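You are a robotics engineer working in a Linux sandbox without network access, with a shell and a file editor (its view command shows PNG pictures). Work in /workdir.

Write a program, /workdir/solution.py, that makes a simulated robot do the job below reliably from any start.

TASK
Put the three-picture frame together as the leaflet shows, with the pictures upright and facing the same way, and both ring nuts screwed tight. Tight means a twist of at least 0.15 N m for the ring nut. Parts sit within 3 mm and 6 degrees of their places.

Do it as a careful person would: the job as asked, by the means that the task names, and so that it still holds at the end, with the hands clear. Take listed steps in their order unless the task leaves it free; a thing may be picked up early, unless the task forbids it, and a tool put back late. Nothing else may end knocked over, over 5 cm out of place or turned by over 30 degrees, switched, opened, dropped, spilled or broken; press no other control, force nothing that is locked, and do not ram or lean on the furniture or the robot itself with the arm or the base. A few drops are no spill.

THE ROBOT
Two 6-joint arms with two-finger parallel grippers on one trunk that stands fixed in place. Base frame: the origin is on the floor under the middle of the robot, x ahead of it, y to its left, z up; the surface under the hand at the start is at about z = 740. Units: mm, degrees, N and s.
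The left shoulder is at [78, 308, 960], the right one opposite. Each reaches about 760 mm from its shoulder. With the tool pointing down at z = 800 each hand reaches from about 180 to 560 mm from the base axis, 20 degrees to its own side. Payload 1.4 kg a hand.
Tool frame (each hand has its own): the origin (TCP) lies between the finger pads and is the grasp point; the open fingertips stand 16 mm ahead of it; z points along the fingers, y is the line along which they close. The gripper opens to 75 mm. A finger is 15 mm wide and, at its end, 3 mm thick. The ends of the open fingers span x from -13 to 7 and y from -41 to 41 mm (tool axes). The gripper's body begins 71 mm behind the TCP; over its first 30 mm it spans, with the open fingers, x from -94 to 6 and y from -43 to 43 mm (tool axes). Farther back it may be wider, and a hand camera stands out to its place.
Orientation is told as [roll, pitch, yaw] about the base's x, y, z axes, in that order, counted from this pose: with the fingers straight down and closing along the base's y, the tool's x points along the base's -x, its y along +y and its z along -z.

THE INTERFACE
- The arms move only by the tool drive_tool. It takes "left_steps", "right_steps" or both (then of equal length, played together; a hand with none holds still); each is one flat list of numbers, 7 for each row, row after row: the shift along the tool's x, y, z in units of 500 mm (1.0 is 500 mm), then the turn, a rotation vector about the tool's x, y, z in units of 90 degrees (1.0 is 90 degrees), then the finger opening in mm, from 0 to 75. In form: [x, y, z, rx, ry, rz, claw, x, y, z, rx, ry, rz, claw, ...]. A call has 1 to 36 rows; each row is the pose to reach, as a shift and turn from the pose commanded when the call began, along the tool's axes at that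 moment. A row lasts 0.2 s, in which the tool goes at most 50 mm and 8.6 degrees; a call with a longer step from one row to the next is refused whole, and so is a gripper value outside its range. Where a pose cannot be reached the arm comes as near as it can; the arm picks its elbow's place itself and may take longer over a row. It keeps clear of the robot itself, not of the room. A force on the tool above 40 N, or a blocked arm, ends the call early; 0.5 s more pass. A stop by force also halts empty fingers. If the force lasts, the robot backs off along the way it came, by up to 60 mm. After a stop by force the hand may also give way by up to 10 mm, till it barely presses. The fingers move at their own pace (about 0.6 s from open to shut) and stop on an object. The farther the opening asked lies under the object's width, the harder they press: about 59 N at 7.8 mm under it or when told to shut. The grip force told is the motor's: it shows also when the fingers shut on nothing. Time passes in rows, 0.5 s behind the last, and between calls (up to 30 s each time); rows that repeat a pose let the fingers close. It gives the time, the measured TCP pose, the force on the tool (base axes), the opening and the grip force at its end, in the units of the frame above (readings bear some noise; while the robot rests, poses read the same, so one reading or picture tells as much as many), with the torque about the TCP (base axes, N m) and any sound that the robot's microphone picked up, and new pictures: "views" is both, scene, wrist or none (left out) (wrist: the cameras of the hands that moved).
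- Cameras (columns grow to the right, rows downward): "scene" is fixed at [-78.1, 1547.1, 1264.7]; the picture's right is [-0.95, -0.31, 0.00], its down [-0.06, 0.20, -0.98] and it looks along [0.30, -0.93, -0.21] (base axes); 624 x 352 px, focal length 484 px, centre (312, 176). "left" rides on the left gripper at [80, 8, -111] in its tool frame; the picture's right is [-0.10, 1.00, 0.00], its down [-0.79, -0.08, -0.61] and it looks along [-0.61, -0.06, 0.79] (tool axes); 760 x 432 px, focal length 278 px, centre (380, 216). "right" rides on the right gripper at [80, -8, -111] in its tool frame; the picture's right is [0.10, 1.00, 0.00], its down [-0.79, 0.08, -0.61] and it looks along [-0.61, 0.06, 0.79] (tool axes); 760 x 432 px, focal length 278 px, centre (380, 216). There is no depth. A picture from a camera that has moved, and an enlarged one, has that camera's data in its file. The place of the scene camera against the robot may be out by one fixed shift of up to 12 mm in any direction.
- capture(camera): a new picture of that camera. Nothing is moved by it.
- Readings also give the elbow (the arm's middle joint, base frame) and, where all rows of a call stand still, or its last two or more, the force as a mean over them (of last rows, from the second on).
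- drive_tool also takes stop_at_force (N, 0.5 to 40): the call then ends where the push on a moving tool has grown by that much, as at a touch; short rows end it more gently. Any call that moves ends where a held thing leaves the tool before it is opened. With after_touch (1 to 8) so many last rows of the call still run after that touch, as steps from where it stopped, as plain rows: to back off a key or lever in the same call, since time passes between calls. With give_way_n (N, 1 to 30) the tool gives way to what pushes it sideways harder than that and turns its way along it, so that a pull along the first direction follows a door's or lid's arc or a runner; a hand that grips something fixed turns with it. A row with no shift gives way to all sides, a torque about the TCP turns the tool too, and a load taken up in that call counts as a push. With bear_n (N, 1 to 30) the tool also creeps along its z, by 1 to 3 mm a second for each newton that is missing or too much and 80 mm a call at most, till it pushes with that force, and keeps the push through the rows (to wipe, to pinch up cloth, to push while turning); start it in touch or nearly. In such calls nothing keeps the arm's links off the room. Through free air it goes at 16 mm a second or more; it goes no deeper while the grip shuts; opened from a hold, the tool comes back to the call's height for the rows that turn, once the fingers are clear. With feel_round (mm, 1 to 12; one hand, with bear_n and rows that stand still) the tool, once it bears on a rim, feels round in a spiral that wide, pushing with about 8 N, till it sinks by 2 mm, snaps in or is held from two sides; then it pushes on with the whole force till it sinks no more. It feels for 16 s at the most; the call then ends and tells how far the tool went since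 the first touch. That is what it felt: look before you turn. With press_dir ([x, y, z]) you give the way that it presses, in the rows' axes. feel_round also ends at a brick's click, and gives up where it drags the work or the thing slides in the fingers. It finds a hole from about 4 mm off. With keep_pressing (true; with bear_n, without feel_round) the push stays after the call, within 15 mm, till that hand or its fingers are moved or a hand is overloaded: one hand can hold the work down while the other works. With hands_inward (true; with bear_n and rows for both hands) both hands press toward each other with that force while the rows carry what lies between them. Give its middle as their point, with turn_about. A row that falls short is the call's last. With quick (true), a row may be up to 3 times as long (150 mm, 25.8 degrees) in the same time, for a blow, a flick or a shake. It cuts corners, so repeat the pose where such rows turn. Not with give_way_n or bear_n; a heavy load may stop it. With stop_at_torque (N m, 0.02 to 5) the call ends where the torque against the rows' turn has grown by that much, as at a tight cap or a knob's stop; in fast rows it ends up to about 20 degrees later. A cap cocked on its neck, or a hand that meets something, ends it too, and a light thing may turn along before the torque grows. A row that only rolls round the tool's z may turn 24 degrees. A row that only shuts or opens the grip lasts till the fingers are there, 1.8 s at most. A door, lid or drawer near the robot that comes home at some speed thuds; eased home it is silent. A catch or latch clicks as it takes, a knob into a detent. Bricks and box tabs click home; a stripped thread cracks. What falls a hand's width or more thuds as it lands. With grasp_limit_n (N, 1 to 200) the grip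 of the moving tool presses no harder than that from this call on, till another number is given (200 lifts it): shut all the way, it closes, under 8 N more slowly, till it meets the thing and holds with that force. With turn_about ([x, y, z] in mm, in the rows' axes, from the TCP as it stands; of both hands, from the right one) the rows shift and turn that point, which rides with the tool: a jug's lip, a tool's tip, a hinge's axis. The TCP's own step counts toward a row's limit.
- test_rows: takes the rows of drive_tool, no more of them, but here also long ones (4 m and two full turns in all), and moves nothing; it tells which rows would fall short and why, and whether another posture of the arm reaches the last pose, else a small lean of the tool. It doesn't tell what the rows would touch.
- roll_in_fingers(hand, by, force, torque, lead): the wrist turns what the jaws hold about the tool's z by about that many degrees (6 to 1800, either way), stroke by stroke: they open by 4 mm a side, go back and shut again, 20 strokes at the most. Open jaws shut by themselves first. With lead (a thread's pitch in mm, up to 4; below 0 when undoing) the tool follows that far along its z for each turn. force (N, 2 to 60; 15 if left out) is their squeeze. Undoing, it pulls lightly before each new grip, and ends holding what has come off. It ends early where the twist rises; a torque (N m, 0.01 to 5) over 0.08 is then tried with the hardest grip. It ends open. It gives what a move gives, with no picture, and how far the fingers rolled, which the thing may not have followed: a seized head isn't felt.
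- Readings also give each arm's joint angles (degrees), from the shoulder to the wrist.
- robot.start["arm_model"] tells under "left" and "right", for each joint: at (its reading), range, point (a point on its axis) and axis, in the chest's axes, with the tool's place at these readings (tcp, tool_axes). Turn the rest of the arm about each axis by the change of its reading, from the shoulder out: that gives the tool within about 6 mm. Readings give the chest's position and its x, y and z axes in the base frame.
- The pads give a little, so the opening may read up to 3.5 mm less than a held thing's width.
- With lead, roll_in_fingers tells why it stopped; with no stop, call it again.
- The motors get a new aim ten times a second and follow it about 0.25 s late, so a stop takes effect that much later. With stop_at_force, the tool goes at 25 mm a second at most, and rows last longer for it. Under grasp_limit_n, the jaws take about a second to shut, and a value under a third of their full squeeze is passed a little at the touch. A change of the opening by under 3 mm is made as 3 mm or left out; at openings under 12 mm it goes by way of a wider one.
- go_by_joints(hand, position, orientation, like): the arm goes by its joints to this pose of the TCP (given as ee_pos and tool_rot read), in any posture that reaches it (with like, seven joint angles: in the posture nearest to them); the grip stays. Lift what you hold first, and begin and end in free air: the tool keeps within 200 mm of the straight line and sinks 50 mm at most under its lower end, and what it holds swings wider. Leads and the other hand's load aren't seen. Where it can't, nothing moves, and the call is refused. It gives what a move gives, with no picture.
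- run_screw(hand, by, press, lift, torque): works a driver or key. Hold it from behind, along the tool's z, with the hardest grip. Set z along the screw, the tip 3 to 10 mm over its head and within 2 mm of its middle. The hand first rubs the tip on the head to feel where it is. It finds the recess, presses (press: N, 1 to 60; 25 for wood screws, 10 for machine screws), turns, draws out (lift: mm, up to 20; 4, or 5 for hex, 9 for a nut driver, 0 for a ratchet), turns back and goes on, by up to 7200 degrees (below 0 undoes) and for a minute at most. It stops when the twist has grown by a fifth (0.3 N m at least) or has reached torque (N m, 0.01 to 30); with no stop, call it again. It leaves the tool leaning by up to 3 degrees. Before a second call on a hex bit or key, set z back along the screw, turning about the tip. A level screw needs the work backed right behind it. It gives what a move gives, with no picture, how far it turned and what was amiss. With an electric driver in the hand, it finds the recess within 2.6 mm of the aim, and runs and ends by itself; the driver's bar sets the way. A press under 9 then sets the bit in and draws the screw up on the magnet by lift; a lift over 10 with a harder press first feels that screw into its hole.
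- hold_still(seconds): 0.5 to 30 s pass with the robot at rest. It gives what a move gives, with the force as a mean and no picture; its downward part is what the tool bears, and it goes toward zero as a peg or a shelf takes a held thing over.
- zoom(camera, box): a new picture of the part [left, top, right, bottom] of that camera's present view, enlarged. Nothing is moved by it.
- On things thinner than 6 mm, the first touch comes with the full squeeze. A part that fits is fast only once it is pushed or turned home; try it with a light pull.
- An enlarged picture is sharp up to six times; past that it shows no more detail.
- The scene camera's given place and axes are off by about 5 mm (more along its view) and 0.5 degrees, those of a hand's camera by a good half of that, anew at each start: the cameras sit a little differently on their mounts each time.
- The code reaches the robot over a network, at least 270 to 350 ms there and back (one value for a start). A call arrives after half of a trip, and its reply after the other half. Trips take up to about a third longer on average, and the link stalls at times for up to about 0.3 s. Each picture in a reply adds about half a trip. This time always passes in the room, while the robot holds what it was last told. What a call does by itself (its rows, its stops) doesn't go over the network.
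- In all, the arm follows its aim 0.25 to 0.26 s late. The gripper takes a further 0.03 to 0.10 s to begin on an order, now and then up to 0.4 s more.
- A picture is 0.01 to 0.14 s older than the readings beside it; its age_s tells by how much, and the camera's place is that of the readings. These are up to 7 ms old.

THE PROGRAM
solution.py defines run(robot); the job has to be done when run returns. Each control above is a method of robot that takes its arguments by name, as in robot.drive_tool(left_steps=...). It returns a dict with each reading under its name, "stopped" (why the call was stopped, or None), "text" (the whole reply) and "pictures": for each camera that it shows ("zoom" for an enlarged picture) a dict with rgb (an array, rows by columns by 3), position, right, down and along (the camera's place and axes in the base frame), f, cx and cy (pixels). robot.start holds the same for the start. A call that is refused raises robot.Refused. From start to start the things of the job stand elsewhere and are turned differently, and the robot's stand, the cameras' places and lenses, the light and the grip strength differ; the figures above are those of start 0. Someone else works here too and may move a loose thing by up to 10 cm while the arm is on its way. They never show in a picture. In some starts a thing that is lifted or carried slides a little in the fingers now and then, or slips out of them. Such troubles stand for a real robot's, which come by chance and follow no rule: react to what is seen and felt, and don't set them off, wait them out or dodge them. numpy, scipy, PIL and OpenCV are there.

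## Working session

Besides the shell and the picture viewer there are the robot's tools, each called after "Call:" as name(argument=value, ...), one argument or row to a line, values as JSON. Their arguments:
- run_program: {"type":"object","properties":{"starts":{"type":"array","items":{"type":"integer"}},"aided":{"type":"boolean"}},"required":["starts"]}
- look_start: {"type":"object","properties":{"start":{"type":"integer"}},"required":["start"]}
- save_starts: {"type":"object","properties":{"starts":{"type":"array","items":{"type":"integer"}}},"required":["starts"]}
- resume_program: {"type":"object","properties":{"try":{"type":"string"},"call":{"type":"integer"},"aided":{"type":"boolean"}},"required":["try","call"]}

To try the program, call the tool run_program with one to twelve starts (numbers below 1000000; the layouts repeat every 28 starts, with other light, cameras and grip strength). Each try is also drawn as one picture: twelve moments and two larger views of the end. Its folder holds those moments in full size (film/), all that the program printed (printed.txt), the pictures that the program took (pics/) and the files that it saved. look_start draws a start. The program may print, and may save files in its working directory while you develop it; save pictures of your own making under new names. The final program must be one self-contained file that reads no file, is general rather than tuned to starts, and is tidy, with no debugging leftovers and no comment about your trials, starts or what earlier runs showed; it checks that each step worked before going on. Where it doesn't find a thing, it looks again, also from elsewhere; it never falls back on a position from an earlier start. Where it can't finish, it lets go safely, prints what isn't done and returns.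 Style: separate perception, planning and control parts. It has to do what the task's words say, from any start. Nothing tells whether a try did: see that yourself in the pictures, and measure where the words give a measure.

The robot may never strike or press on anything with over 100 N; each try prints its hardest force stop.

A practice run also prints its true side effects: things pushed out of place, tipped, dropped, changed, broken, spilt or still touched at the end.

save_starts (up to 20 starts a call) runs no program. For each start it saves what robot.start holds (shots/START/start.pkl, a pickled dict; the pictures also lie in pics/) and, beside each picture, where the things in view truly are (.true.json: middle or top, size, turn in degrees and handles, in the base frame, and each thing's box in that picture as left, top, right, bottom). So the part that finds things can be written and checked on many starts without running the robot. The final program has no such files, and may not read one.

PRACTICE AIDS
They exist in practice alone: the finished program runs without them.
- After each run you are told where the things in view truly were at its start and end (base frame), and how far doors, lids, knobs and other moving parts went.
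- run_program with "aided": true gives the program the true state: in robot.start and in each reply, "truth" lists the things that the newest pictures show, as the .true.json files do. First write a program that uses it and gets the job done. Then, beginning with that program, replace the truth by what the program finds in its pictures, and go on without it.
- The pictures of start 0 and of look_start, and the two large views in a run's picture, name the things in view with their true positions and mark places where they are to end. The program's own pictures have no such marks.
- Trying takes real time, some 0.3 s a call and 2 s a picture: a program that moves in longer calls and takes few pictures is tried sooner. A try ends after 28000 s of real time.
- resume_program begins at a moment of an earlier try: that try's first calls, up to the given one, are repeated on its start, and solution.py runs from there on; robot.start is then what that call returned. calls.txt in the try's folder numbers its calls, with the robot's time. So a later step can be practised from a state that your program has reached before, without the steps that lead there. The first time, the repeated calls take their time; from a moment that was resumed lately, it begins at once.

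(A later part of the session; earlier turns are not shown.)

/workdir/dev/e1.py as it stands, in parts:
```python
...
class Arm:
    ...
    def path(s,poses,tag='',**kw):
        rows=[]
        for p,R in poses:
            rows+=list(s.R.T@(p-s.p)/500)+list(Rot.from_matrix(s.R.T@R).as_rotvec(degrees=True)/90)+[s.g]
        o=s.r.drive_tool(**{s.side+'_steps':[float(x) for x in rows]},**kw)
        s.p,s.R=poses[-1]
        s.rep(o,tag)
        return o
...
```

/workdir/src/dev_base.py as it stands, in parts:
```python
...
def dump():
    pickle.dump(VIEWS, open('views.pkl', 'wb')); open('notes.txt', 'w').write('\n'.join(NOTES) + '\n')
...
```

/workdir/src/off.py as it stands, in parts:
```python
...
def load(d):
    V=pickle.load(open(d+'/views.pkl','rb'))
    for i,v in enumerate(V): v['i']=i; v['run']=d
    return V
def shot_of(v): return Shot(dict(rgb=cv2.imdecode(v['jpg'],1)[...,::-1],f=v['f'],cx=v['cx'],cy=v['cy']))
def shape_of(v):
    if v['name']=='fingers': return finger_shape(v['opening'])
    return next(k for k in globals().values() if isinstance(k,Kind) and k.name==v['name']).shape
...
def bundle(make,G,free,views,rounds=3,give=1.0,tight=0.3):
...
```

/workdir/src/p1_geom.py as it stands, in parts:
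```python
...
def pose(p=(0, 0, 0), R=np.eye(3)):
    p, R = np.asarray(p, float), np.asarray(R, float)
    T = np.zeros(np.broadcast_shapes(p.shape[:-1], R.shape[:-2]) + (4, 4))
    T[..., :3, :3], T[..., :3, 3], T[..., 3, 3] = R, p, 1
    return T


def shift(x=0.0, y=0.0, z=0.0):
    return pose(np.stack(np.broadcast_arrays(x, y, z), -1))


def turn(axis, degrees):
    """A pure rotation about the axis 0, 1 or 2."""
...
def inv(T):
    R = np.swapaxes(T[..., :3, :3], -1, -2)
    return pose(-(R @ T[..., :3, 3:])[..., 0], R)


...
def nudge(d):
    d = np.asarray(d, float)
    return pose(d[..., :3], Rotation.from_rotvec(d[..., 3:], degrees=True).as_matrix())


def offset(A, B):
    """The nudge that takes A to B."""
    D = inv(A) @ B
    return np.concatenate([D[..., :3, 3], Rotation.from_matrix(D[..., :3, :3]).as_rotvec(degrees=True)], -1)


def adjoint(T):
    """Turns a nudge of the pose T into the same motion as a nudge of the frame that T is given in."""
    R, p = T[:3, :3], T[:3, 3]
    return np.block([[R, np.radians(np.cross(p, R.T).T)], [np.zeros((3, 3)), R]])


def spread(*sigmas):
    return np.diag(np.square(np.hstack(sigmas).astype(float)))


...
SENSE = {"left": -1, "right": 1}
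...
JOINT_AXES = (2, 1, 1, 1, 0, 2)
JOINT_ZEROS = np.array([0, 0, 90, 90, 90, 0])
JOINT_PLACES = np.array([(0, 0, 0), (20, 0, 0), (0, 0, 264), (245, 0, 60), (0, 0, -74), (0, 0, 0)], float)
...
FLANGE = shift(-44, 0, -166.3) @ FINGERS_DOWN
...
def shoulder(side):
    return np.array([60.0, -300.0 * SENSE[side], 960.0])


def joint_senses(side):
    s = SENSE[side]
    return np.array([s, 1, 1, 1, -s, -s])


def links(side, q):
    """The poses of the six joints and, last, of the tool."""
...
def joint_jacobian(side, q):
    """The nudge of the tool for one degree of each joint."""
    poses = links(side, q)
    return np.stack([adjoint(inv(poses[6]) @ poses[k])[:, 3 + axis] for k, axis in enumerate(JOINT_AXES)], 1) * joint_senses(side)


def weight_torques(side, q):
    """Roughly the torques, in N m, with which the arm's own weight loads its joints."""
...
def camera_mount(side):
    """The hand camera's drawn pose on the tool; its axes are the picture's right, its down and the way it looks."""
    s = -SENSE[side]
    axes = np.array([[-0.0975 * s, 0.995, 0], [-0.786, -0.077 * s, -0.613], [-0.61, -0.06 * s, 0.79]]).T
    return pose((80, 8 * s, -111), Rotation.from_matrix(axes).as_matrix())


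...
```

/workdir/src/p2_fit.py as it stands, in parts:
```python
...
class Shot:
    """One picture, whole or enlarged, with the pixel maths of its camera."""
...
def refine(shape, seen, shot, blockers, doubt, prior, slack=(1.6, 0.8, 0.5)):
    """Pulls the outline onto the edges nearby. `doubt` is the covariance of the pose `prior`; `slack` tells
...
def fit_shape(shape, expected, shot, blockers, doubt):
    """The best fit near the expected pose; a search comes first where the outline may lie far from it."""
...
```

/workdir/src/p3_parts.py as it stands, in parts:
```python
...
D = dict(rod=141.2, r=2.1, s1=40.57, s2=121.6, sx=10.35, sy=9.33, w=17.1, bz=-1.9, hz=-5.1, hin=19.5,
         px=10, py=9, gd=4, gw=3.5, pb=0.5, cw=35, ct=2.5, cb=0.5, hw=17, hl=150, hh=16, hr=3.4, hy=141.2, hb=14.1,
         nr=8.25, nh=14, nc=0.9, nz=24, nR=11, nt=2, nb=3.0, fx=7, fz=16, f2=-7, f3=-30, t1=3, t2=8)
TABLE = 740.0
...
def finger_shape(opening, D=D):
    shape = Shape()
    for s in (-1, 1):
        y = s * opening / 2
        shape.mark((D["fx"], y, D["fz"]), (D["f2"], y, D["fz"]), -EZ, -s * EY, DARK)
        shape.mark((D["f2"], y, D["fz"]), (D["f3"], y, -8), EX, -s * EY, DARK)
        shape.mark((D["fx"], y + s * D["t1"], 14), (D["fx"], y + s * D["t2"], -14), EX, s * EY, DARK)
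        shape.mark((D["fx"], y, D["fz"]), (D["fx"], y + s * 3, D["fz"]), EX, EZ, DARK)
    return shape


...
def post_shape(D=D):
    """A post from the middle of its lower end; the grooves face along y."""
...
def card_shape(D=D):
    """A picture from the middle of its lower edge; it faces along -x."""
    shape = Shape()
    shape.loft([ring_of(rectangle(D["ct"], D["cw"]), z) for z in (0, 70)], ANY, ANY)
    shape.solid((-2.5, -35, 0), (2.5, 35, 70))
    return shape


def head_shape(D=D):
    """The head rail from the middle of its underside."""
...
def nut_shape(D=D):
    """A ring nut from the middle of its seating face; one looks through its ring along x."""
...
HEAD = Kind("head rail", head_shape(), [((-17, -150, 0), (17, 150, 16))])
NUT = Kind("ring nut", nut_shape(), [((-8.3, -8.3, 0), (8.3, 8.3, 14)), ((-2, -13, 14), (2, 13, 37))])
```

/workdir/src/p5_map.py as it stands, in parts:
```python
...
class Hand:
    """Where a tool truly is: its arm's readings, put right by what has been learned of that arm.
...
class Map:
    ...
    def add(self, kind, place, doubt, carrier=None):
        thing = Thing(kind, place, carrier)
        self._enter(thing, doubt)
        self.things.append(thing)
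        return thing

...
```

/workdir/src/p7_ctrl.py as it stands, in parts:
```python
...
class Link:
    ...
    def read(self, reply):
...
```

```bash
cd /workdir; tail -32 runs/011_start13/notes.txt | cut -c1-60 | paste - - ; python3 src/off.py runs/011_start13 5 18 24 32 38 62 64 66 12
```

```text
  v72 r head rail z1.0 sup 0.71 23  [ 0.24 -1.88  1.8  -0.3 	  v73 r picture z4.1 sup 0.74 74  [-0.75 -0.11 -0.91  0.73  
  v74 r head rail z1.0 sup 0.67 28 LOST [-1.83  1.8  -1.09  	  v75 r picture z3.5 sup 0.87 71  [-0.35  1.03 -2.4  -0.83 -
  v76 r foot rail z1.0 sup 0.00 0 LOST [0. 0. 0. 0. 0. 0.] s	  v77 r post z1.0 sup 0.89 9  [-0.75  0.09 -0.01 -0.    0.02
  v78 r post z1.0 sup 0.53 15 LOST [-0.38  0.39  0.65  0.06 	  v79 r post z1.0 sup 0.00 0 LOST [0. 0. 0. 0. 0. 0.] sd [0.
  v80 r post z1.0 sup 0.00 0 LOST [0. 0. 0. 0. 0. 0.] sd [0.	  v81 r head rail z1.0 sup 0.94 32  [ 2.5  -0.49 -0.99 -0.34
  v82 r picture z3.0 sup 0.57 58  [ 0.53  1.09 -1.46 -0.41  	  v83 r picture z3.6 sup 0.79 70  [ 1.61 -1.78 -3.77 -0.22  
  v84 r picture z2.7 sup 0.72 59  [ 1.55  0.19  2.43 -0.46 -	  v85 r foot rail z1.0 sup 0.92 41  [ 0.43  0.45 -2.05 -0.71
  v86 r post z1.0 sup 0.00 0 LOST [0. 0. 0. 0. 0. 0.] sd [0.	  v87 r post z1.0 sup 0.53 12 LOST [-0.84  0.09  0.13  0.01 
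  v88 r head rail z1.0 sup 0.97 40  [ 1.19 -0.47 -1.21 -0.08	  v89 r picture z2.5 sup 0.72 58  [-0.9  -0.34 -1.83 -0.3   
  v90 r head rail z1.0 sup 0.97 39  [-0.85 -0.25 -0.45  0.17	  v91 r foot rail z1.0 sup 0.83 66  [-0.9   2.58 -3.56 -0.46
  v92 r head rail z1.0 sup 0.83 30  [-0.63  0.22  0.43 -0.11	  v93 r foot rail z1.0 sup 0.86 31  [-0.38  0.5   0.86  0.17
  v94 r post z1.0 sup 0.00 0 LOST [0. 0. 0. 0. 0. 0.] sd [0.	  v95 r post z1.0 sup 0.67 19 LOST [-0.31 -0.2   0.07  0.03 
  v96 r post z1.0 sup 0.62 9 LOST [ 1.76  0.21 -0.4   0.04  	  v97 r post z1.0 sup 0.49 21 LOST [-1.2   0.17 -0.66 -0.02 
  v98 r head rail z1.0 sup 0.77 37  [ 1.36 -0.4   0.07 -0.06	right [[-0.35 -1.83  1.83 -1.92 -0.52  1.57]
 [ 0.    0.21 -0.32  1.34  0.76  0.  ]	 [ 0.08  0.03  0.01 -0.    0.09  0.02]
 [ 0.05 -0.58 -0.03 -0.04 -0.03  0.01]	 [ 0.5   0.82  6.12 -0.21  0.15 -0.13]]
```

View /workdir/view/a.png

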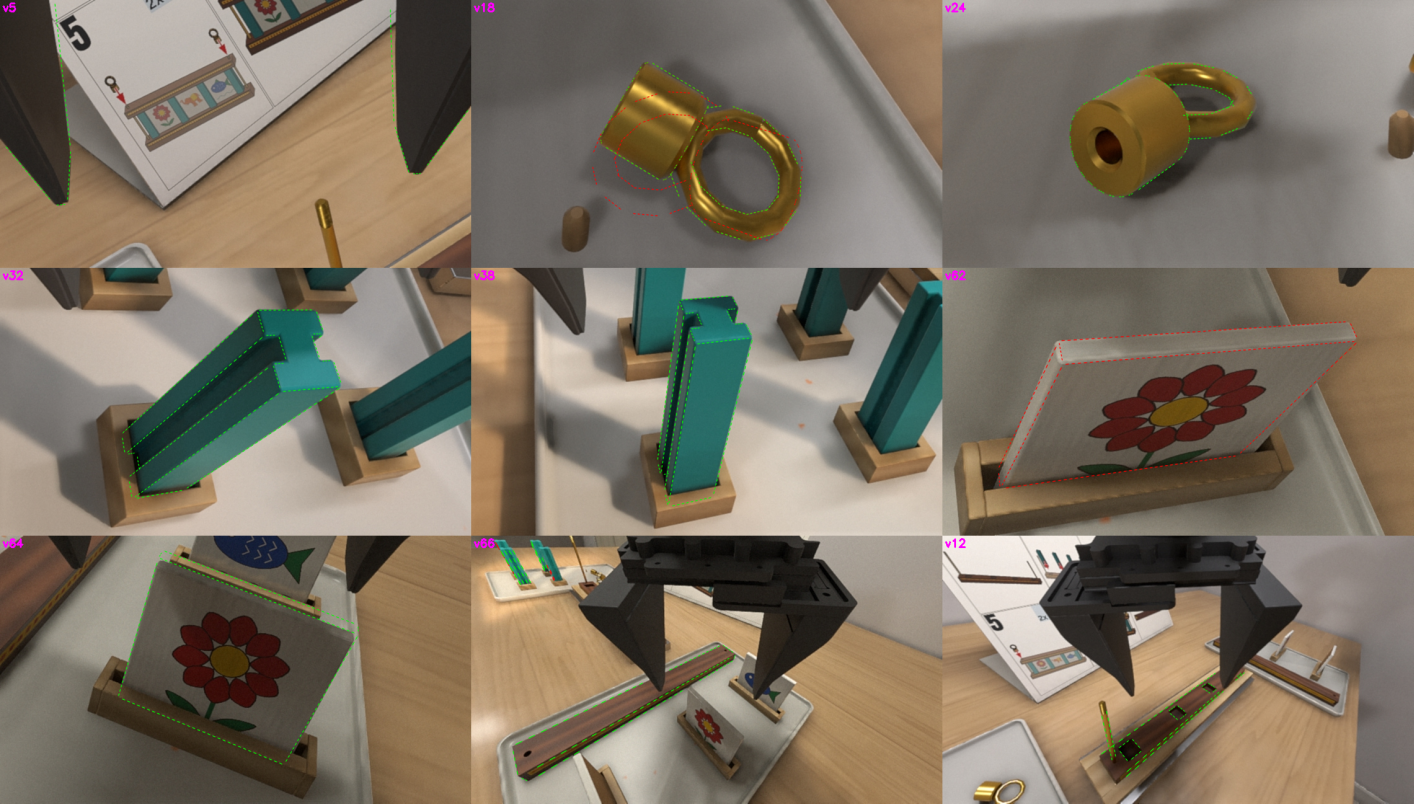

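```bash
cd /workdir; cat > /tmp/c1.py <<'E'
exec(open('/workdir/src/off.py').read())
V=load('runs/011_start13')+load('runs/011_start7')
def sel(n,z=2,sup=.5): return [v for v in V if v['name']==n and v['f']>z*270 and v['support']>sup]
for v in V:
    if v['name']=='post': v['blockers']=v['blockers']+[(v['seen'],np.array([((-16,-15,-3),(16,15,13))],float),1.0)]
    if v['name']=='picture': v['blockers']=v['blockers']+[(v['seen'],np.array([((-10,-43,-3),(10,43,15))],float),1.0)]
print('post'); bundle(lambda G,v:post_shape(G),D,['py','gd','gw'],sel('post'),5)
print('card'); bundle(lambda G,v:card_shape(G),D,['ct'],sel('picture'),3)
print('head'); bundle(lambda G,v:head_shape(G),D,['hw','hh','hr','hy','hb'],sel('head rail',.9,.8),4)
print('nut'); bundle(lambda G,v:nut_shape(G),D,['nr','nh','nc','nz','nt'],sel('ring nut'),6)
F=[v for v in sel('fingers',2,.4)]
for v in F: v['prior']=inv(camera_mount(v['side'])); v['spread']=spread([2.5]*3,[.3]*3)
print('fingers'); bundle(lambda G,v:finger_shape(v['opening'],G),D,['f2','f3','t1','t2'],F,5)
for v in F: print(v['side'],v['opening'],offset(v['prior'],v['seen']),round(v['support'],2))
E
time python3 /tmp/c1.py
```

```text
post
rms mm 0.164 sup 0.830 py=8.93(0.02) gd=4.08(0.03) gw=3.37(0.01)
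rms mm 0.134 sup 0.841 py=8.93(0.02) gd=4.13(0.03) gw=3.35(0.01)
card
rms mm 0.125 sup 0.863 ct=2.50(0.01)
rms mm 0.106 sup 0.867 ct=2.51(0.01)
head
rms mm 0.403 sup 0.944 hw=16.92(0.10) hh=15.62(0.29) hr=3.40(1.83) hy=141.20(1.83) hb=11.91(0.18)
rms mm 0.131 sup 0.970 hw=16.85(0.10) hh=15.45(0.26) hr=3.40(1.83) hy=141.20(1.83) hb=11.75(0.16)
nut
rms mm 0.196 sup 0.666 nr=8.31(0.02) nh=14.47(0.04) nc=0.75(0.03) nz=25.65(0.06) nt=2.12(0.01)
rms mm 0.075 sup 0.856 nr=8.71(0.01) nh=15.31(0.05) nc=0.82(0.03) nz=27.78(0.04) nt=2.23(0.00)
fingers
rms mm 0.207 sup 0.731 f2=-5.18(0.16) f3=-25.03(0.27) t1=3.09(0.04) t2=8.01(0.06)
rms mm 0.048 sup 0.981 f2=-4.54(0.13) f3=-24.25(0.17) t1=3.12(0.03) t2=8.06(0.06)
left 44.9 [ 0.35 -0.3  -1.1  -0.08  0.06 -0.15] 0.99
left 74.9 [ 0.23 -0.26 -0.98 -0.03 -0.01 -0.05] 0.97
right 44.9 [ 4.47 -1.31 -3.49  0.06  0.2   0.14] 0.96
right 74.9 [ 4.39 -1.35 -3.42 -0.03  0.03  0.02] 0.98
left 45.0 [-1.52 -0.17 -4.81  0.09 -0.16  0.34] 1.0
left 75.0 [-1.51 -0.22 -4.85 -0.03 -0.2   0.27] 0.98
right 45.0 [ 0.84  1.54 -1.5  -0.15 -0.01  0.07] 0.99
right 75.0 [ 0.81  1.56 -1.52 -0.04  0.03  0.08] 0.97
real	0m8.955s
user	0m8.585s
sys	0m0.456s
```

```bash
cd /workdir; grep -n "nut" runs/011_start7/notes.txt | cut -c1-110; python3 src/off.py -p runs/011_start7 $(grep "ring nut" runs/011_start7/notes.txt | awk '{print substr($1,2)}' | sed -n '3,5p;9p' )
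```

```text
19:  v18 l ring nut z4.8 sup 0.68 56 LOST [ 0.81 -1.83 -3.48 -0.53  1.88  2.68] sd [1.6 1.7 1.7 3.  3.  3. ] 0
20:  v19 l ring nut z4.8 sup 0.68 56 LOST [ 0.81 -1.83 -3.48 -0.53  1.88  2.68] sd [1.6 1.7 1.7 3.  3.  3. ] 0
21:nut sign [0.6817463539213503, 0.6817463539213503]
22:  v20 l ring nut z4.8 sup 0.68 56  [ 0.81 -1.83 -3.48 -0.53  1.88  2.68] sd [1.6 1.7 1.7 3.  3.  3. ] 0.2s
25:  v23 l ring nut z5.1 sup 0.66 56  [ 0.31  0.68  0.   -0.16  0.19  0.42] sd [0.4 0.6 0.9 0.5 0.3 0.5] 0.3s
27:  v25 l ring nut z5.3 sup 0.54 70 LOST [ 1.03  1.22  1.17  0.04  0.34 -0.56] sd [0.5 0.7 0.9 0.4 0.3 0.5] 0
29:  v27 l ring nut z4.3 sup 0.19 66 LOST [ 0.43  5.1  -0.45  5.48 -6.81  5.4 ] sd [2.5 2.  1.9 3.  3.  3. ] 0
30:  v28 l ring nut z4.3 sup 0.59 64 LOST [ -4.9   -0.21   1.96  -1.3    0.25 -15.77] sd [2.4 2.1 2.2 3.  3.  
31:nut sign [0.19401089977716093, 0.5861389695818242]
32:  v29 l ring nut z4.3 sup 0.59 64  [ -4.9   -0.21   1.96  -1.3    0.25 -15.77] sd [2.4 2.1 2.2 3.  3.  3. ]
33:  v30 l ring nut z4.6 sup 0.68 64  [-2.47 -3.53 -1.9   0.38 -1.71  0.  ] sd [1.3 1.4 1.4 0.9 0.7 0.7] 0.4s
34:  v31 l ring nut z4.4 sup 0.60 74  [-1.65 -1.29 -1.   -2.09 -0.61 -0.54] sd [1.1 1.1 1.2 0.6 0.5 0.5] 0.4s
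```

View /workdir/view/a.png

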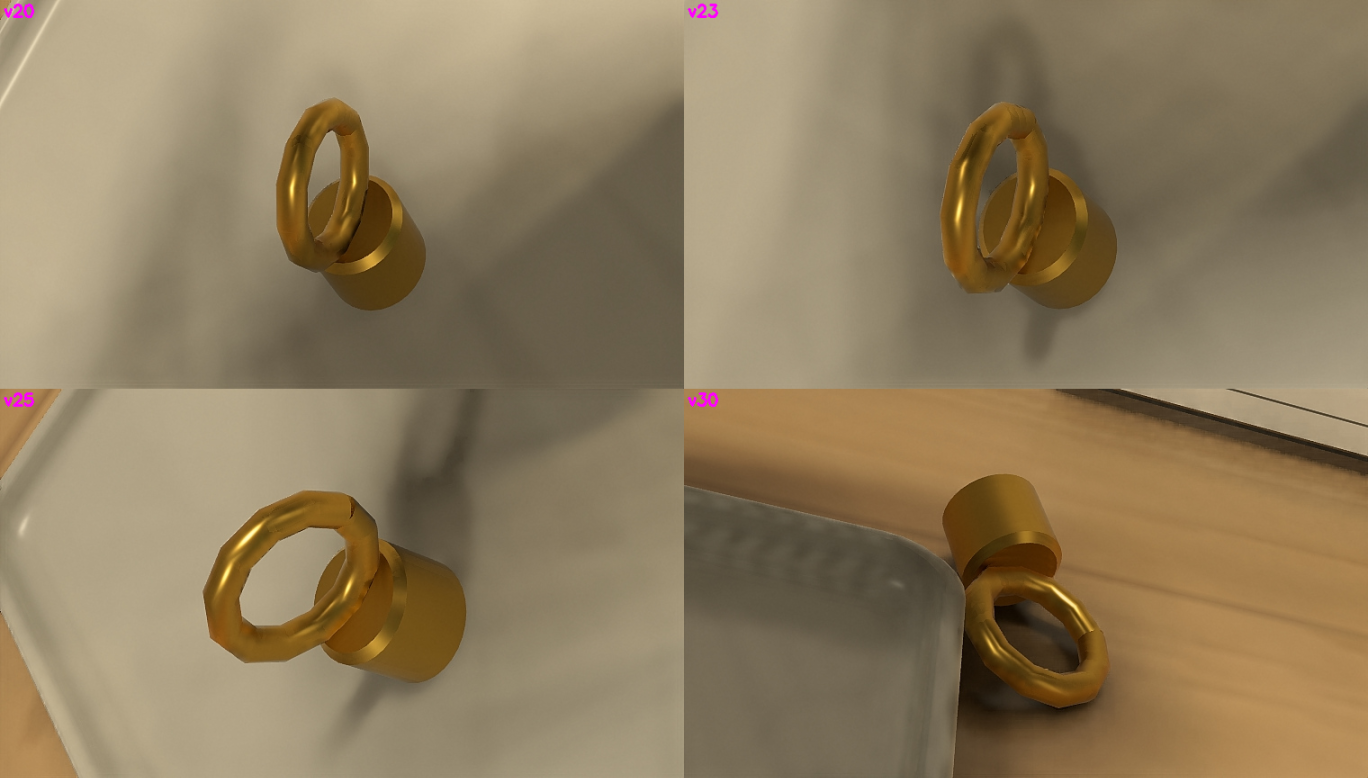

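```bash
cd /workdir; python3 - <<'E'
import re
s=open('src/p3_parts.py').read()
s=s.replace("px=10, py=9, gd=4, gw=3.5,","px=10, py=8.95, gd=4.1, gw=3.35,").replace("hb=14.1","hb=12.2").replace("nr=8.25, nh=14, nc=0.9, nz=24, nR=11, nt=2,","nr=8.5, nh=14.95, nc=0.8, nz=27.1, nR=10.74, nt=2.18,").replace("f2=-7, f3=-30, t1=3, t2=8","f2=-4.5, f3=-24.2, t1=3.12, t2=8.06")
s=s.replace("[((-8.3, -8.3, 0), (8.3, 8.3, 14)), ((-2, -13, 14), (2, 13, 37))]","[((-8.5, -8.5, 0), (8.5, 8.5, 15)), ((-2.2, -13, 15), (2.2, 13, 40))]")
open('src/p3_parts.py','w').write(s)
E
cat > /tmp/c2.py <<'E'
exec(open('/workdir/src/off.py').read())
O=[]
for k in range(20):
    S=pickle.load(open(f'shots/{k}/start.pkl','rb'))
    for s in SENSE:
        sh=Shot(S['pictures'][s]); e=inv(camera_mount(s))
        f=fit_shape(finger_shape(S[s+'_grip_width']),e,sh,[],spread([3]*3,[.3]*3))
        if f.support>.8: O.append(np.r_[offset(e,f.seen),SENSE[s]])
O=np.array(O); print(len(O),O.mean(0),O.std(0),np.median(O,0)); print(O[O[:,6]>0].mean(0),O[O[:,6]<0].mean(0)); print(np.abs(O).max(0))
E
python3 /tmp/c2.py
cat > /tmp/c3.py <<'E'
exec(open('/workdir/src/off.py').read())
sys.path.insert(0,'dev'); 
out=[]
for d in ('runs/011_start13','runs/011_start7'):
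    V=load(d)
    for v in V:
        if v['support']<.5 or (v['name'] in('post','picture','ring nut','fingers') and v['f']<500): continue
        if v['name']=='post': v['blockers']=v['blockers']+[(v['seen'],np.array([((-16,-15,-3),(16,15,13))],float),1.0)]
        if v['name']=='picture': v['blockers']=v['blockers']+[(v['seen'],np.array([((-10,-43,-3),(10,43,15))],float),1.0)]
        S=spread([5]*3,[3]*3) if v['name']!='fingers' else spread([3]*3,[.3]*3)
        f=refine(shape_of(v),v['seen'],shot_of(v),v['blockers'],S,v['seen'],(1.6,1.6,.8,.5))
        if f.support>.7 and f.pieces>25: out.append(dict(run=d,i=v['i'],call=v['call'],name=v['name'],side=v['side'],q=v['reading'],seen=f.seen,info=f.information,sup=f.support,world=v['camera']@f.seen))
pickle.dump(out,open('dev/obs.pkl','wb')); print(len(out))
E
python3 /tmp/c3.py
```

```text
40 [-0.84 -0.02 -1.07 -0.   -0.08  0.04  0.  ] [2.45 1.94 2.69 0.12 0.05 0.11 1.  ] [-0.73 -0.   -1.14 -0.01 -0.08  0.04  0.  ]
[-0.87 -0.27 -0.61  0.01 -0.07  0.04  1.  ] [-0.81  0.24 -1.54 -0.01 -0.08  0.03 -1.  ]
[5.65 5.18 6.28 0.27 0.22 0.27 1.  ]
89
```

```bash
cd /workdir; python3 - <<'E'
s=open('src/p3_parts.py').read()
s=s.replace("fx=7, fz=16, f2=-4.5, f3=-24.2","fx=6.3, fz=15.1, f2=-5.2, f3=-24.9").replace('(D["f3"], y, -8)','(D["f3"], y, -8.9)').replace('D["t1"], 14)','D["t1"], 13.1)').replace('D["t2"], -14)','D["t2"], -14.9)')
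open('src/p3_parts.py','w').write(s)
E
python3 /tmp/c3.py
cat > /tmp/c4.py <<'E'
exec(open('/workdir/src/off.py').read())
from scipy.optimize import minimize
O=pickle.load(open('dev/obs.pkl','rb'))
for (d,n),v in pickle.load(open('dev/pnp.pkl','rb')).items():
    if v['sup']>.8:
        q=v['q']; out=dict(run=d,call=n,name='foot rail',side=v['side'],q=q,seen=v['seen'],info=v['info'],world=v['F']); O.append(out)
G=dict(off=6,sag=6,back=6,mount=6,gain=6,sin=12,geo=36,sag2=12)
def model(side,q,way,x):
    tau=weight_torques(side,q)-Hand.USUAL_TORQUES; q0=np.array([0,30,80,50,90,0])
    a=q+x['off']+x['sag']*tau-x['back']*way+x['gain']*(q-q0)/57.3+x['sin'][:6]*np.sin(np.radians(2*q))+x['sin'][6:]*np.cos(np.radians(2*q))
    ang=(a-JOINT_ZEROS)*joint_senses(side); T=pose(shoulder(side)); L=links(side,q)
    for k,ax in enumerate(JOINT_AXES):
        T=T@pose(JOINT_PLACES[k])@nudge(x['geo'][6*k:6*k+6])@turn(ax,ang[k])
    g=T[2,:3]
    return T@FLANGE@nudge(np.r_[x['sag2'][:3]*0,x['sag2'][3]*g[1],x['sag2'][4]*g[0],0])@camera_mount(side)@nudge(x['mount'])
def split(v):
    o={};k=0
    for n,c in G.items(): o[n]=v[k:k+c]; k+=c
    return o
NA=sum(G.values()); sets=[]
names=['off','sag2_','sag4','sag5','sag6','back','mountp','mountr','gain','sin','geop','geor','tsag','dp','dr','dq','k']
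h0=np.log([2,.12,.4,1.2,1.2,.1,2.5,.3,.3,.2,.5,.2,.3,.5,.15,.1,2])
def prior(h):
    h=dict(zip(names,np.exp(h)))
    return np.r_[[h['off']]*6,1e-3,h['sag2_'],h['sag4'],h['sag5'],h['sag6'],1e-3,[h['back']]*6,[h['mountp']]*3,[h['mountr']]*3,[h['gain']]*6,[h['sin']]*12,([h['geop']]*3+[h['geor']]*3)*6,[h['tsag']]*12],h
for run in sorted({o['run'] for o in O}):
    obs=[o for o in O if o['run']==run]; th=[]; last={}
    for o in obs:
        q=o['q']; p=last.get(o['side'])
        o['way']=np.zeros(6) if p is None else np.where(np.abs(q-p[0])>.25,np.sign(q-p[0]),p[1] if 'b' not in str(o['call']) else 0); last[o['side']]=(q,o['way'])
        if o['name']=='fingers': o['t']=None; continue
        k=next((i for i,t in enumerate(th) if t[0]==o['name'] and np.linalg.norm(t[1][:3,3]-o['world'][:3,3])<20),None)
        if k is None:
            T=o['world']
            if o['name']!='ring nut': T=shift(T[0,3],T[1,3],773 if o['name']=='foot rail' else 745)@turn(2,np.degrees(np.arctan2(T[1,0],T[0,0])) if o['name']!='foot rail' else 0)
            th.append((o['name'],T)); k=len(th)-1
        o['t']=k
    n=2*NA+6*len(th); x=np.zeros(n)
    tp=np.concatenate([[10]*6 if t[0]=='ring nut' else [10,10,.2,.05,.05,.05 if t[0]=='foot rail' else 5] for t in th])
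    def pred(o,x):
        a=split(x[NA*(o['side']=='right'):][:NA])
        if o['t'] is None: return inv(camera_mount(o['side'])@nudge(a['mount']))
        return inv(model(o['side'],o['q'],o['way'],a))@th[o['t']][1]@nudge(x[2*NA+6*o['t']:][:6])
    def system(h,H,r,parts):
        p,hh=prior(h); C=(H*np.r_[p,p,tp]**2)@H.T
        for i,(oi,A,Jq,F) in enumerate(parts):
            C[6*i:6*i+6,6*i:6*i+6]+=F*hh['k']**2+np.eye(6)*.03**2
            for j,(oj,B,Jq2,_) in enumerate(parts):
                if oi['t'] is not None and oj['t'] is not None and oi['call']==oj['call'] and oi['side']==oj['side']: C[6*i:6*i+6,6*j:6*j+6]+=A@spread([hh['dp']]*3,[hh['dr']]*3)@B.T+hh['dq']**2*Jq@Jq2.T
        return C,np.r_[p,p,tp]
    for it in range(2):
        H=np.zeros((6*len(obs),n)); r=np.zeros(6*len(obs)); parts=[]
        for i,o in enumerate(obs):
            s=pred(o,x); r[6*i:6*i+6]=offset(s,o['seen']); b=NA*(o['side']=='right')
            for j in list(range(b,b+NA))+([] if o['t'] is None else list(range(2*NA+6*o['t'],2*NA+6*o['t']+6))):
                e=x.copy(); e[j]+=1e-3; H[6*i:6*i+6,j]=offset(s,pred(o,e))/1e-3
            A=adjoint(inv(camera_mount(o['side'])@s)); parts.append((o,A,A@joint_jacobian(o['side'],o['q']),np.linalg.inv(o['info']+1e-3*np.eye(6))))
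        r=r+H@x; C,p=system(h0,H,r,parts); x=p**2*(H.T@np.linalg.solve(C,r))
    sets.append((run,H,r,parts,tp))
pickle.dump((sets,names,h0),open('/tmp/sets.pkl','wb'))
def cost(h):
    global tp
    c=0
    for run,H,r,parts,tp in sets:
        C,p=system(h,H,r,parts); L=np.linalg.cholesky(C); c+=.5*(np.linalg.solve(L,r)**2).sum()+np.log(np.diag(L)).sum()
    return c+.1*((h-h0)**2).sum()
res=minimize(cost,h0,method='L-BFGS-B',options=dict(maxiter=25)); print(cost(h0),res.fun,{k:round(v,3) for k,v in zip(names,np.exp(res.x).tolist())})
for run,H,r,parts,tp in sets:
    C,p=system(res.x,H,r,parts); x=p**2*(H.T@np.linalg.solve(C,r))
    for b in (0,1):
        a=split(x[NA*b:][:NA]); print(run[-9:],b,*[(k,a[k][:6]) for k in ('off','sag','back','gain')])
E
time OMP_NUM_THREADS=1 python3 /tmp/c4.py | sed 's/array//g; s/  */ /g'
```

```text
89
686.5426045455499 550.6334469408888 {'off': 1.125, 'sag2_': 0.029, 'sag4': 0.416, 'sag5': 0.247, 'sag6': 0.318, 'back': 0.063, 'mountp': 2.107, 'mountr': 0.211, 'gain': 0.022, 'sin': 0.047, 'geop': 3.14, 'geor': 0.307, 'tsag': 0.241, 'dp': 0.292, 'dr': 0.009, 'dq': 0.09, 'k': 2.275}
7_start10 0 ('off', ([ 0.28, -0.08, -0.06, -1.28, 1.99, 2.65])) ('sag', ([ 0. , 0. , -0.05, 0.11, 0.04, 0. ])) ('back', ([ 0.09, -0.02, -0.01, 0.04, 0.02, 0.01])) ('gain', ([ 0., 0., -0., -0., 0., -0.]))
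7_start10 1 ('off', ([ 0.25, 0.01, 0.14, -0.91, 1.2 , -1.26])) ('sag', ([0. , 0.01, 0.05, 0.07, 0.14, 0. ])) ('back', ([0.08, 0.03, 0. , 0. , 0.04, 0.03])) ('gain', ([-0. , 0. , -0. , 0. , -0. , -0.01]))
07_start2 0 ('off', ([-0.47, 0.77, 0.41, 1.65, -0.53, 1.03])) ('sag', ([ 0. , 0. , -0.9 , 0.14, -0.05, 0. ])) ('back', ([ 0.09, 0.03, -0.05, -0. , 0.04, 0.03])) ('gain', ([ 0., 0., -0., 0., 0., -0.]))
07_start2 1 ('off', ([-0.75, 0.07, -0.1 , -1.22, -0.71, 0.64])) ('sag', ([ 0. , 0.03, 0.08, -0.02, 0.12, 0. ])) ('back', ([ 0.09, 0.02, -0.01, 0.03, 0.05, -0.02])) ('gain', ([ 0., 0., -0., 0., -0., 0.]))
07_start4 0 ('off', ([ 0.54, 0.3 , 0.41, -0.43, 0.4 , -0.53])) ('sag', ([ 0. , 0. , -0.01, -0.01, 0. , -0. ])) ('back', ([-0.01, -0.01, 0. , -0. , -0. , -0. ])) ('gain', ([ 0., 0., -0., -0., -0., 0.]))
07_start4 1 ('off', ([-0.32, 0.49, 0.7 , 1.32, 0.66, -1.25])) ('sag', ([0. , 0.01, 0.29, 0.03, 0.02, 0. ])) ('back', ([ 0.05, 0.01, -0.03, -0.01, 0.02, 0.02])) ('gain', ([ 0., 0., -0., 0., 0., -0.]))
1_start13 0 ('off', ([0.39, 1.05, 0.8 , 0.63, 1.17, 0.05])) ('sag', ([ 0. , -0. , 0.27, 0.16, 0.22, 0. ])) ('back', ([ 0.07, 0.09, -0.01, 0.06, 0.05, 0.02])) ('gain', ([-0., -0., 0., -0., -0., 0.]))
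1_start13 1 ('off', ([-0.27, -0.06, 0.05, -2.02, -0.62, 1.56])) ('sag', ([0. , 0.02, 0.02, 0.15, 0.2 , 0. ])) ('back', ([ 0.09, 0.01, -0.03, -0.02, 0.04, -0.04])) ('gain', ([ 0., 0., -0., -0., -0., 0.]))
11_start7 0 ('off', ([-0. , 1.33, -0.41, -1.8 , -0.84, -1.97])) ('sag', ([ 0. , 0.01, 0.4 , 0.04, -0.04, -0. ])) ('back', ([ 0.07, 0.02, -0.05, 0.05, 0.09, -0.03])) ('gain', ([ 0. , -0. , 0. , -0. , -0. , 0.01]))
11_start7 1 ('off', ([ 0.62, 0.39, 0.88, -0.09, 0.7 , -0.54])) ('sag', ([ 0. , 0. , 0.11, 0.14, -0.12, -0. ])) ('back', ([ 0.1 , 0.02, -0. , -0.01, 0.07, -0.08])) ('gain', ([-0., 0., 0., -0., 0., 0.]))
real	0m39.457s
user	0m37.933s
sys	0m0.717s
```

```bash
cd /workdir; cat > /tmp/c5.py <<'E'
exec(open('/workdir/src/off.py').read())
from scipy.optimize import minimize
sets,names,h0=pickle.load(open('/tmp/sets.pkl','rb'))
NA=90
lab=['off%d'%k for k in range(6)]+['sag%d'%k for k in range(6)]+['back%d'%k for k in range(6)]+['mp']*3+['mr']*3+['gain']*6+['sin']*12+['g%d%s'%(k,c) for k in range(6) for c in ('x','y','z','rx','ry','rz')]+['ts']*12
U=sorted(set(lab))+['dp','dr','dq','k']; idx=np.array([U.index(l) for l in lab])
h=np.log([{'of':1.2,'sa':.2,'ba':.06,'mp':2.3,'mr':.2,'ga':.02,'si':.05,'ts':.2,'dp':.3,'dr':.02,'dq':.09,'k':2.2}.get(u[:2],.25 if 'r' in u else 1.5) for u in U])
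pre=[]
for run,H,r,parts,tp in sets:
    n=len(r); B=[np.zeros((n,n)) for _ in range(4)]
    for i,(oi,A,Jq,F) in enumerate(parts):
        B[3][6*i:6*i+6,6*i:6*i+6]=F
        for j,(oj,A2,Jq2,_) in enumerate(parts):
            if oi['t'] is not None and oj['t'] is not None and oi['call']==oj['call'] and oi['side']==oj['side']:
                for b,M in enumerate((A[:,:3]@A2[:,:3].T,A[:,3:]@A2[:,3:].T,Jq@Jq2.T)): B[b][6*i:6*i+6,6*j:6*j+6]=M
    pre.append(B)
def cost(h,show=False):
    c=0; g=np.zeros(len(h)); s=np.exp(h)
    for (run,H,r,parts,tp),B in zip(sets,pre):
        p=np.r_[s[idx],s[idx],tp]; C=(H*p**2)@H.T+np.eye(len(r))*.03**2+sum(b*v**2 for b,v in zip(B,s[-4:]))
        Ci=np.linalg.inv(C); a=Ci@r; c+=.5*r@a+.5*np.linalg.slogdet(C)[1]; M=Ci-np.outer(a,a)
        np.add.at(g,np.r_[idx,idx],(p**2*np.einsum('ij,ij->j',H,M@H))[:2*NA]); g[-4:]+=[(M*b).sum()*v**2 for b,v in zip(B,s[-4:])]
        if show:
            x=p**2*(H.T@a)
            for b in (0,1): print(run[-9:],b,' '.join('%s %5.1f'%(l,v) for l,v,q in zip(lab,x[NA*b:],s[idx]) if l[0]=='g' and l!='gain' and q>(.3 if 'r' in l else 1.2)),'sag2 %.2f'%x[NA*b+8])
    return c+.05*((h-h1)**2).sum(),g+.1*(h-h1)
h1=h.copy(); res=minimize(cost,h,jac=True,method='L-BFGS-B',options=dict(maxiter=60))
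print(res.fun,' '.join('%s=%.2f'%(u,v) for u,v in zip(U,np.exp(res.x)))); cost(res.x,True)
E
time OMP_NUM_THREADS=1 python3 /tmp/c5.py
```

```text
487.83725168498745 back0=0.11 back1=0.03 back2=0.05 back3=0.01 back4=0.07 back5=0.05 g0rx=0.55 g0ry=0.62 g0rz=0.23 g0x=8.52 g0y=2.16 g0z=2.54 g1rx=0.30 g1ry=0.26 g1rz=0.20 g1x=0.40 g1y=0.33 g1z=2.74 g2rx=0.18 g2ry=0.18 g2rz=0.25 g2x=0.44 g2y=0.33 g2z=0.35 g3rx=0.06 g3ry=0.26 g3rz=0.04 g3x=0.29 g3y=0.33 g3z=2.39 g4rx=0.25 g4ry=0.25 g4rz=0.07 g4x=1.31 g4y=0.33 g4z=0.42 g5rx=0.25 g5ry=0.06 g5rz=0.25 g5x=1.29 g5y=1.80 g5z=4.34 gain=0.01 mp=2.11 mr=0.19 off0=0.37 off1=0.89 off2=0.31 off3=1.87 off4=1.16 off5=1.52 sag0=0.20 sag1=0.02 sag2=0.39 sag3=0.09 sag4=0.12 sag5=0.20 sin=0.06 ts=0.29 dp=0.26 dr=0.01 dq=0.09 k=2.28
7_start10 0 g0x  -4.2 g0y  -0.3 g0z  -1.6 g0rx   0.2 g0ry  -0.5 g1z  -1.8 g3z  -1.2 g4x   0.3 g5x   0.3 g5y  -0.5 g5z   0.3 sag2 0.04
7_start10 1 g0x   1.1 g0y   0.3 g0z  -1.7 g0rx  -0.2 g0ry  -0.4 g1z  -2.0 g3z  -1.9 g4x   0.2 g5x   0.2 g5y   1.3 g5z   3.0 sag2 0.14
07_start2 0 g0x   8.3 g0y   1.8 g0z  -1.6 g0rx   0.5 g0ry  -0.4 g1z  -1.9 g3z  -0.3 g4x  -0.1 g5x  -0.1 g5y  -1.1 g5z  -1.6 sag2 -0.83
07_start2 1 g0x  -7.2 g0y  -1.7 g0z  -1.4 g0rx  -0.5 g0ry  -0.3 g1z  -1.6 g3z  -1.8 g4x  -0.3 g5x  -0.3 g5y   0.0 g5z   0.6 sag2 0.15
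07_start4 0 g0x  -4.3 g0y  -0.9 g0z  -0.3 g0rx   0.2 g0ry  -0.0 g1z  -0.3 g3z  -0.8 g4x   0.0 g5x   0.0 g5y  -0.4 g5z  -2.0 sag2 0.01
07_start4 1 g0x   6.3 g0y   1.0 g0z  -1.4 g0rx  -0.3 g0ry  -0.6 g1z  -1.7 g3z  -0.8 g4x  -0.2 g5x  -0.2 g5y   0.6 g5z   0.3 sag2 0.32
1_start13 0 g0x  11.7 g0y  -0.7 g0z   0.0 g0rx   0.5 g0ry  -0.5 g1z   0.0 g3z  -2.5 g4x  -1.4 g5x  -1.3 g5y   0.4 g5z   8.6 sag2 0.20
1_start13 1 g0x -11.3 g0y   0.0 g0z   0.5 g0rx  -0.8 g0ry  -0.8 g1z   0.6 g3z  -2.0 g4x   0.5 g5x   0.5 g5y  -2.7 g5z   0.9 sag2 0.05
11_start7 0 g0x  -5.9 g0y  -2.4 g0z   2.0 g0rx   0.6 g0ry  -0.6 g1z   2.4 g3z  -1.8 g4x  -1.0 g5x  -0.9 g5y   0.7 g5z   6.7 sag2 0.35
11_start7 1 g0x   4.7 g0y   1.2 g0z  -0.6 g0rx  -0.6 g0ry  -0.9 g1z  -0.7 g3z  -2.2 g4x   0.1 g5x   0.1 g5y  -2.5 g5z   3.8 sag2 0.10
real	0m3.004s
user	0m2.115s
sys	0m0.114s
```

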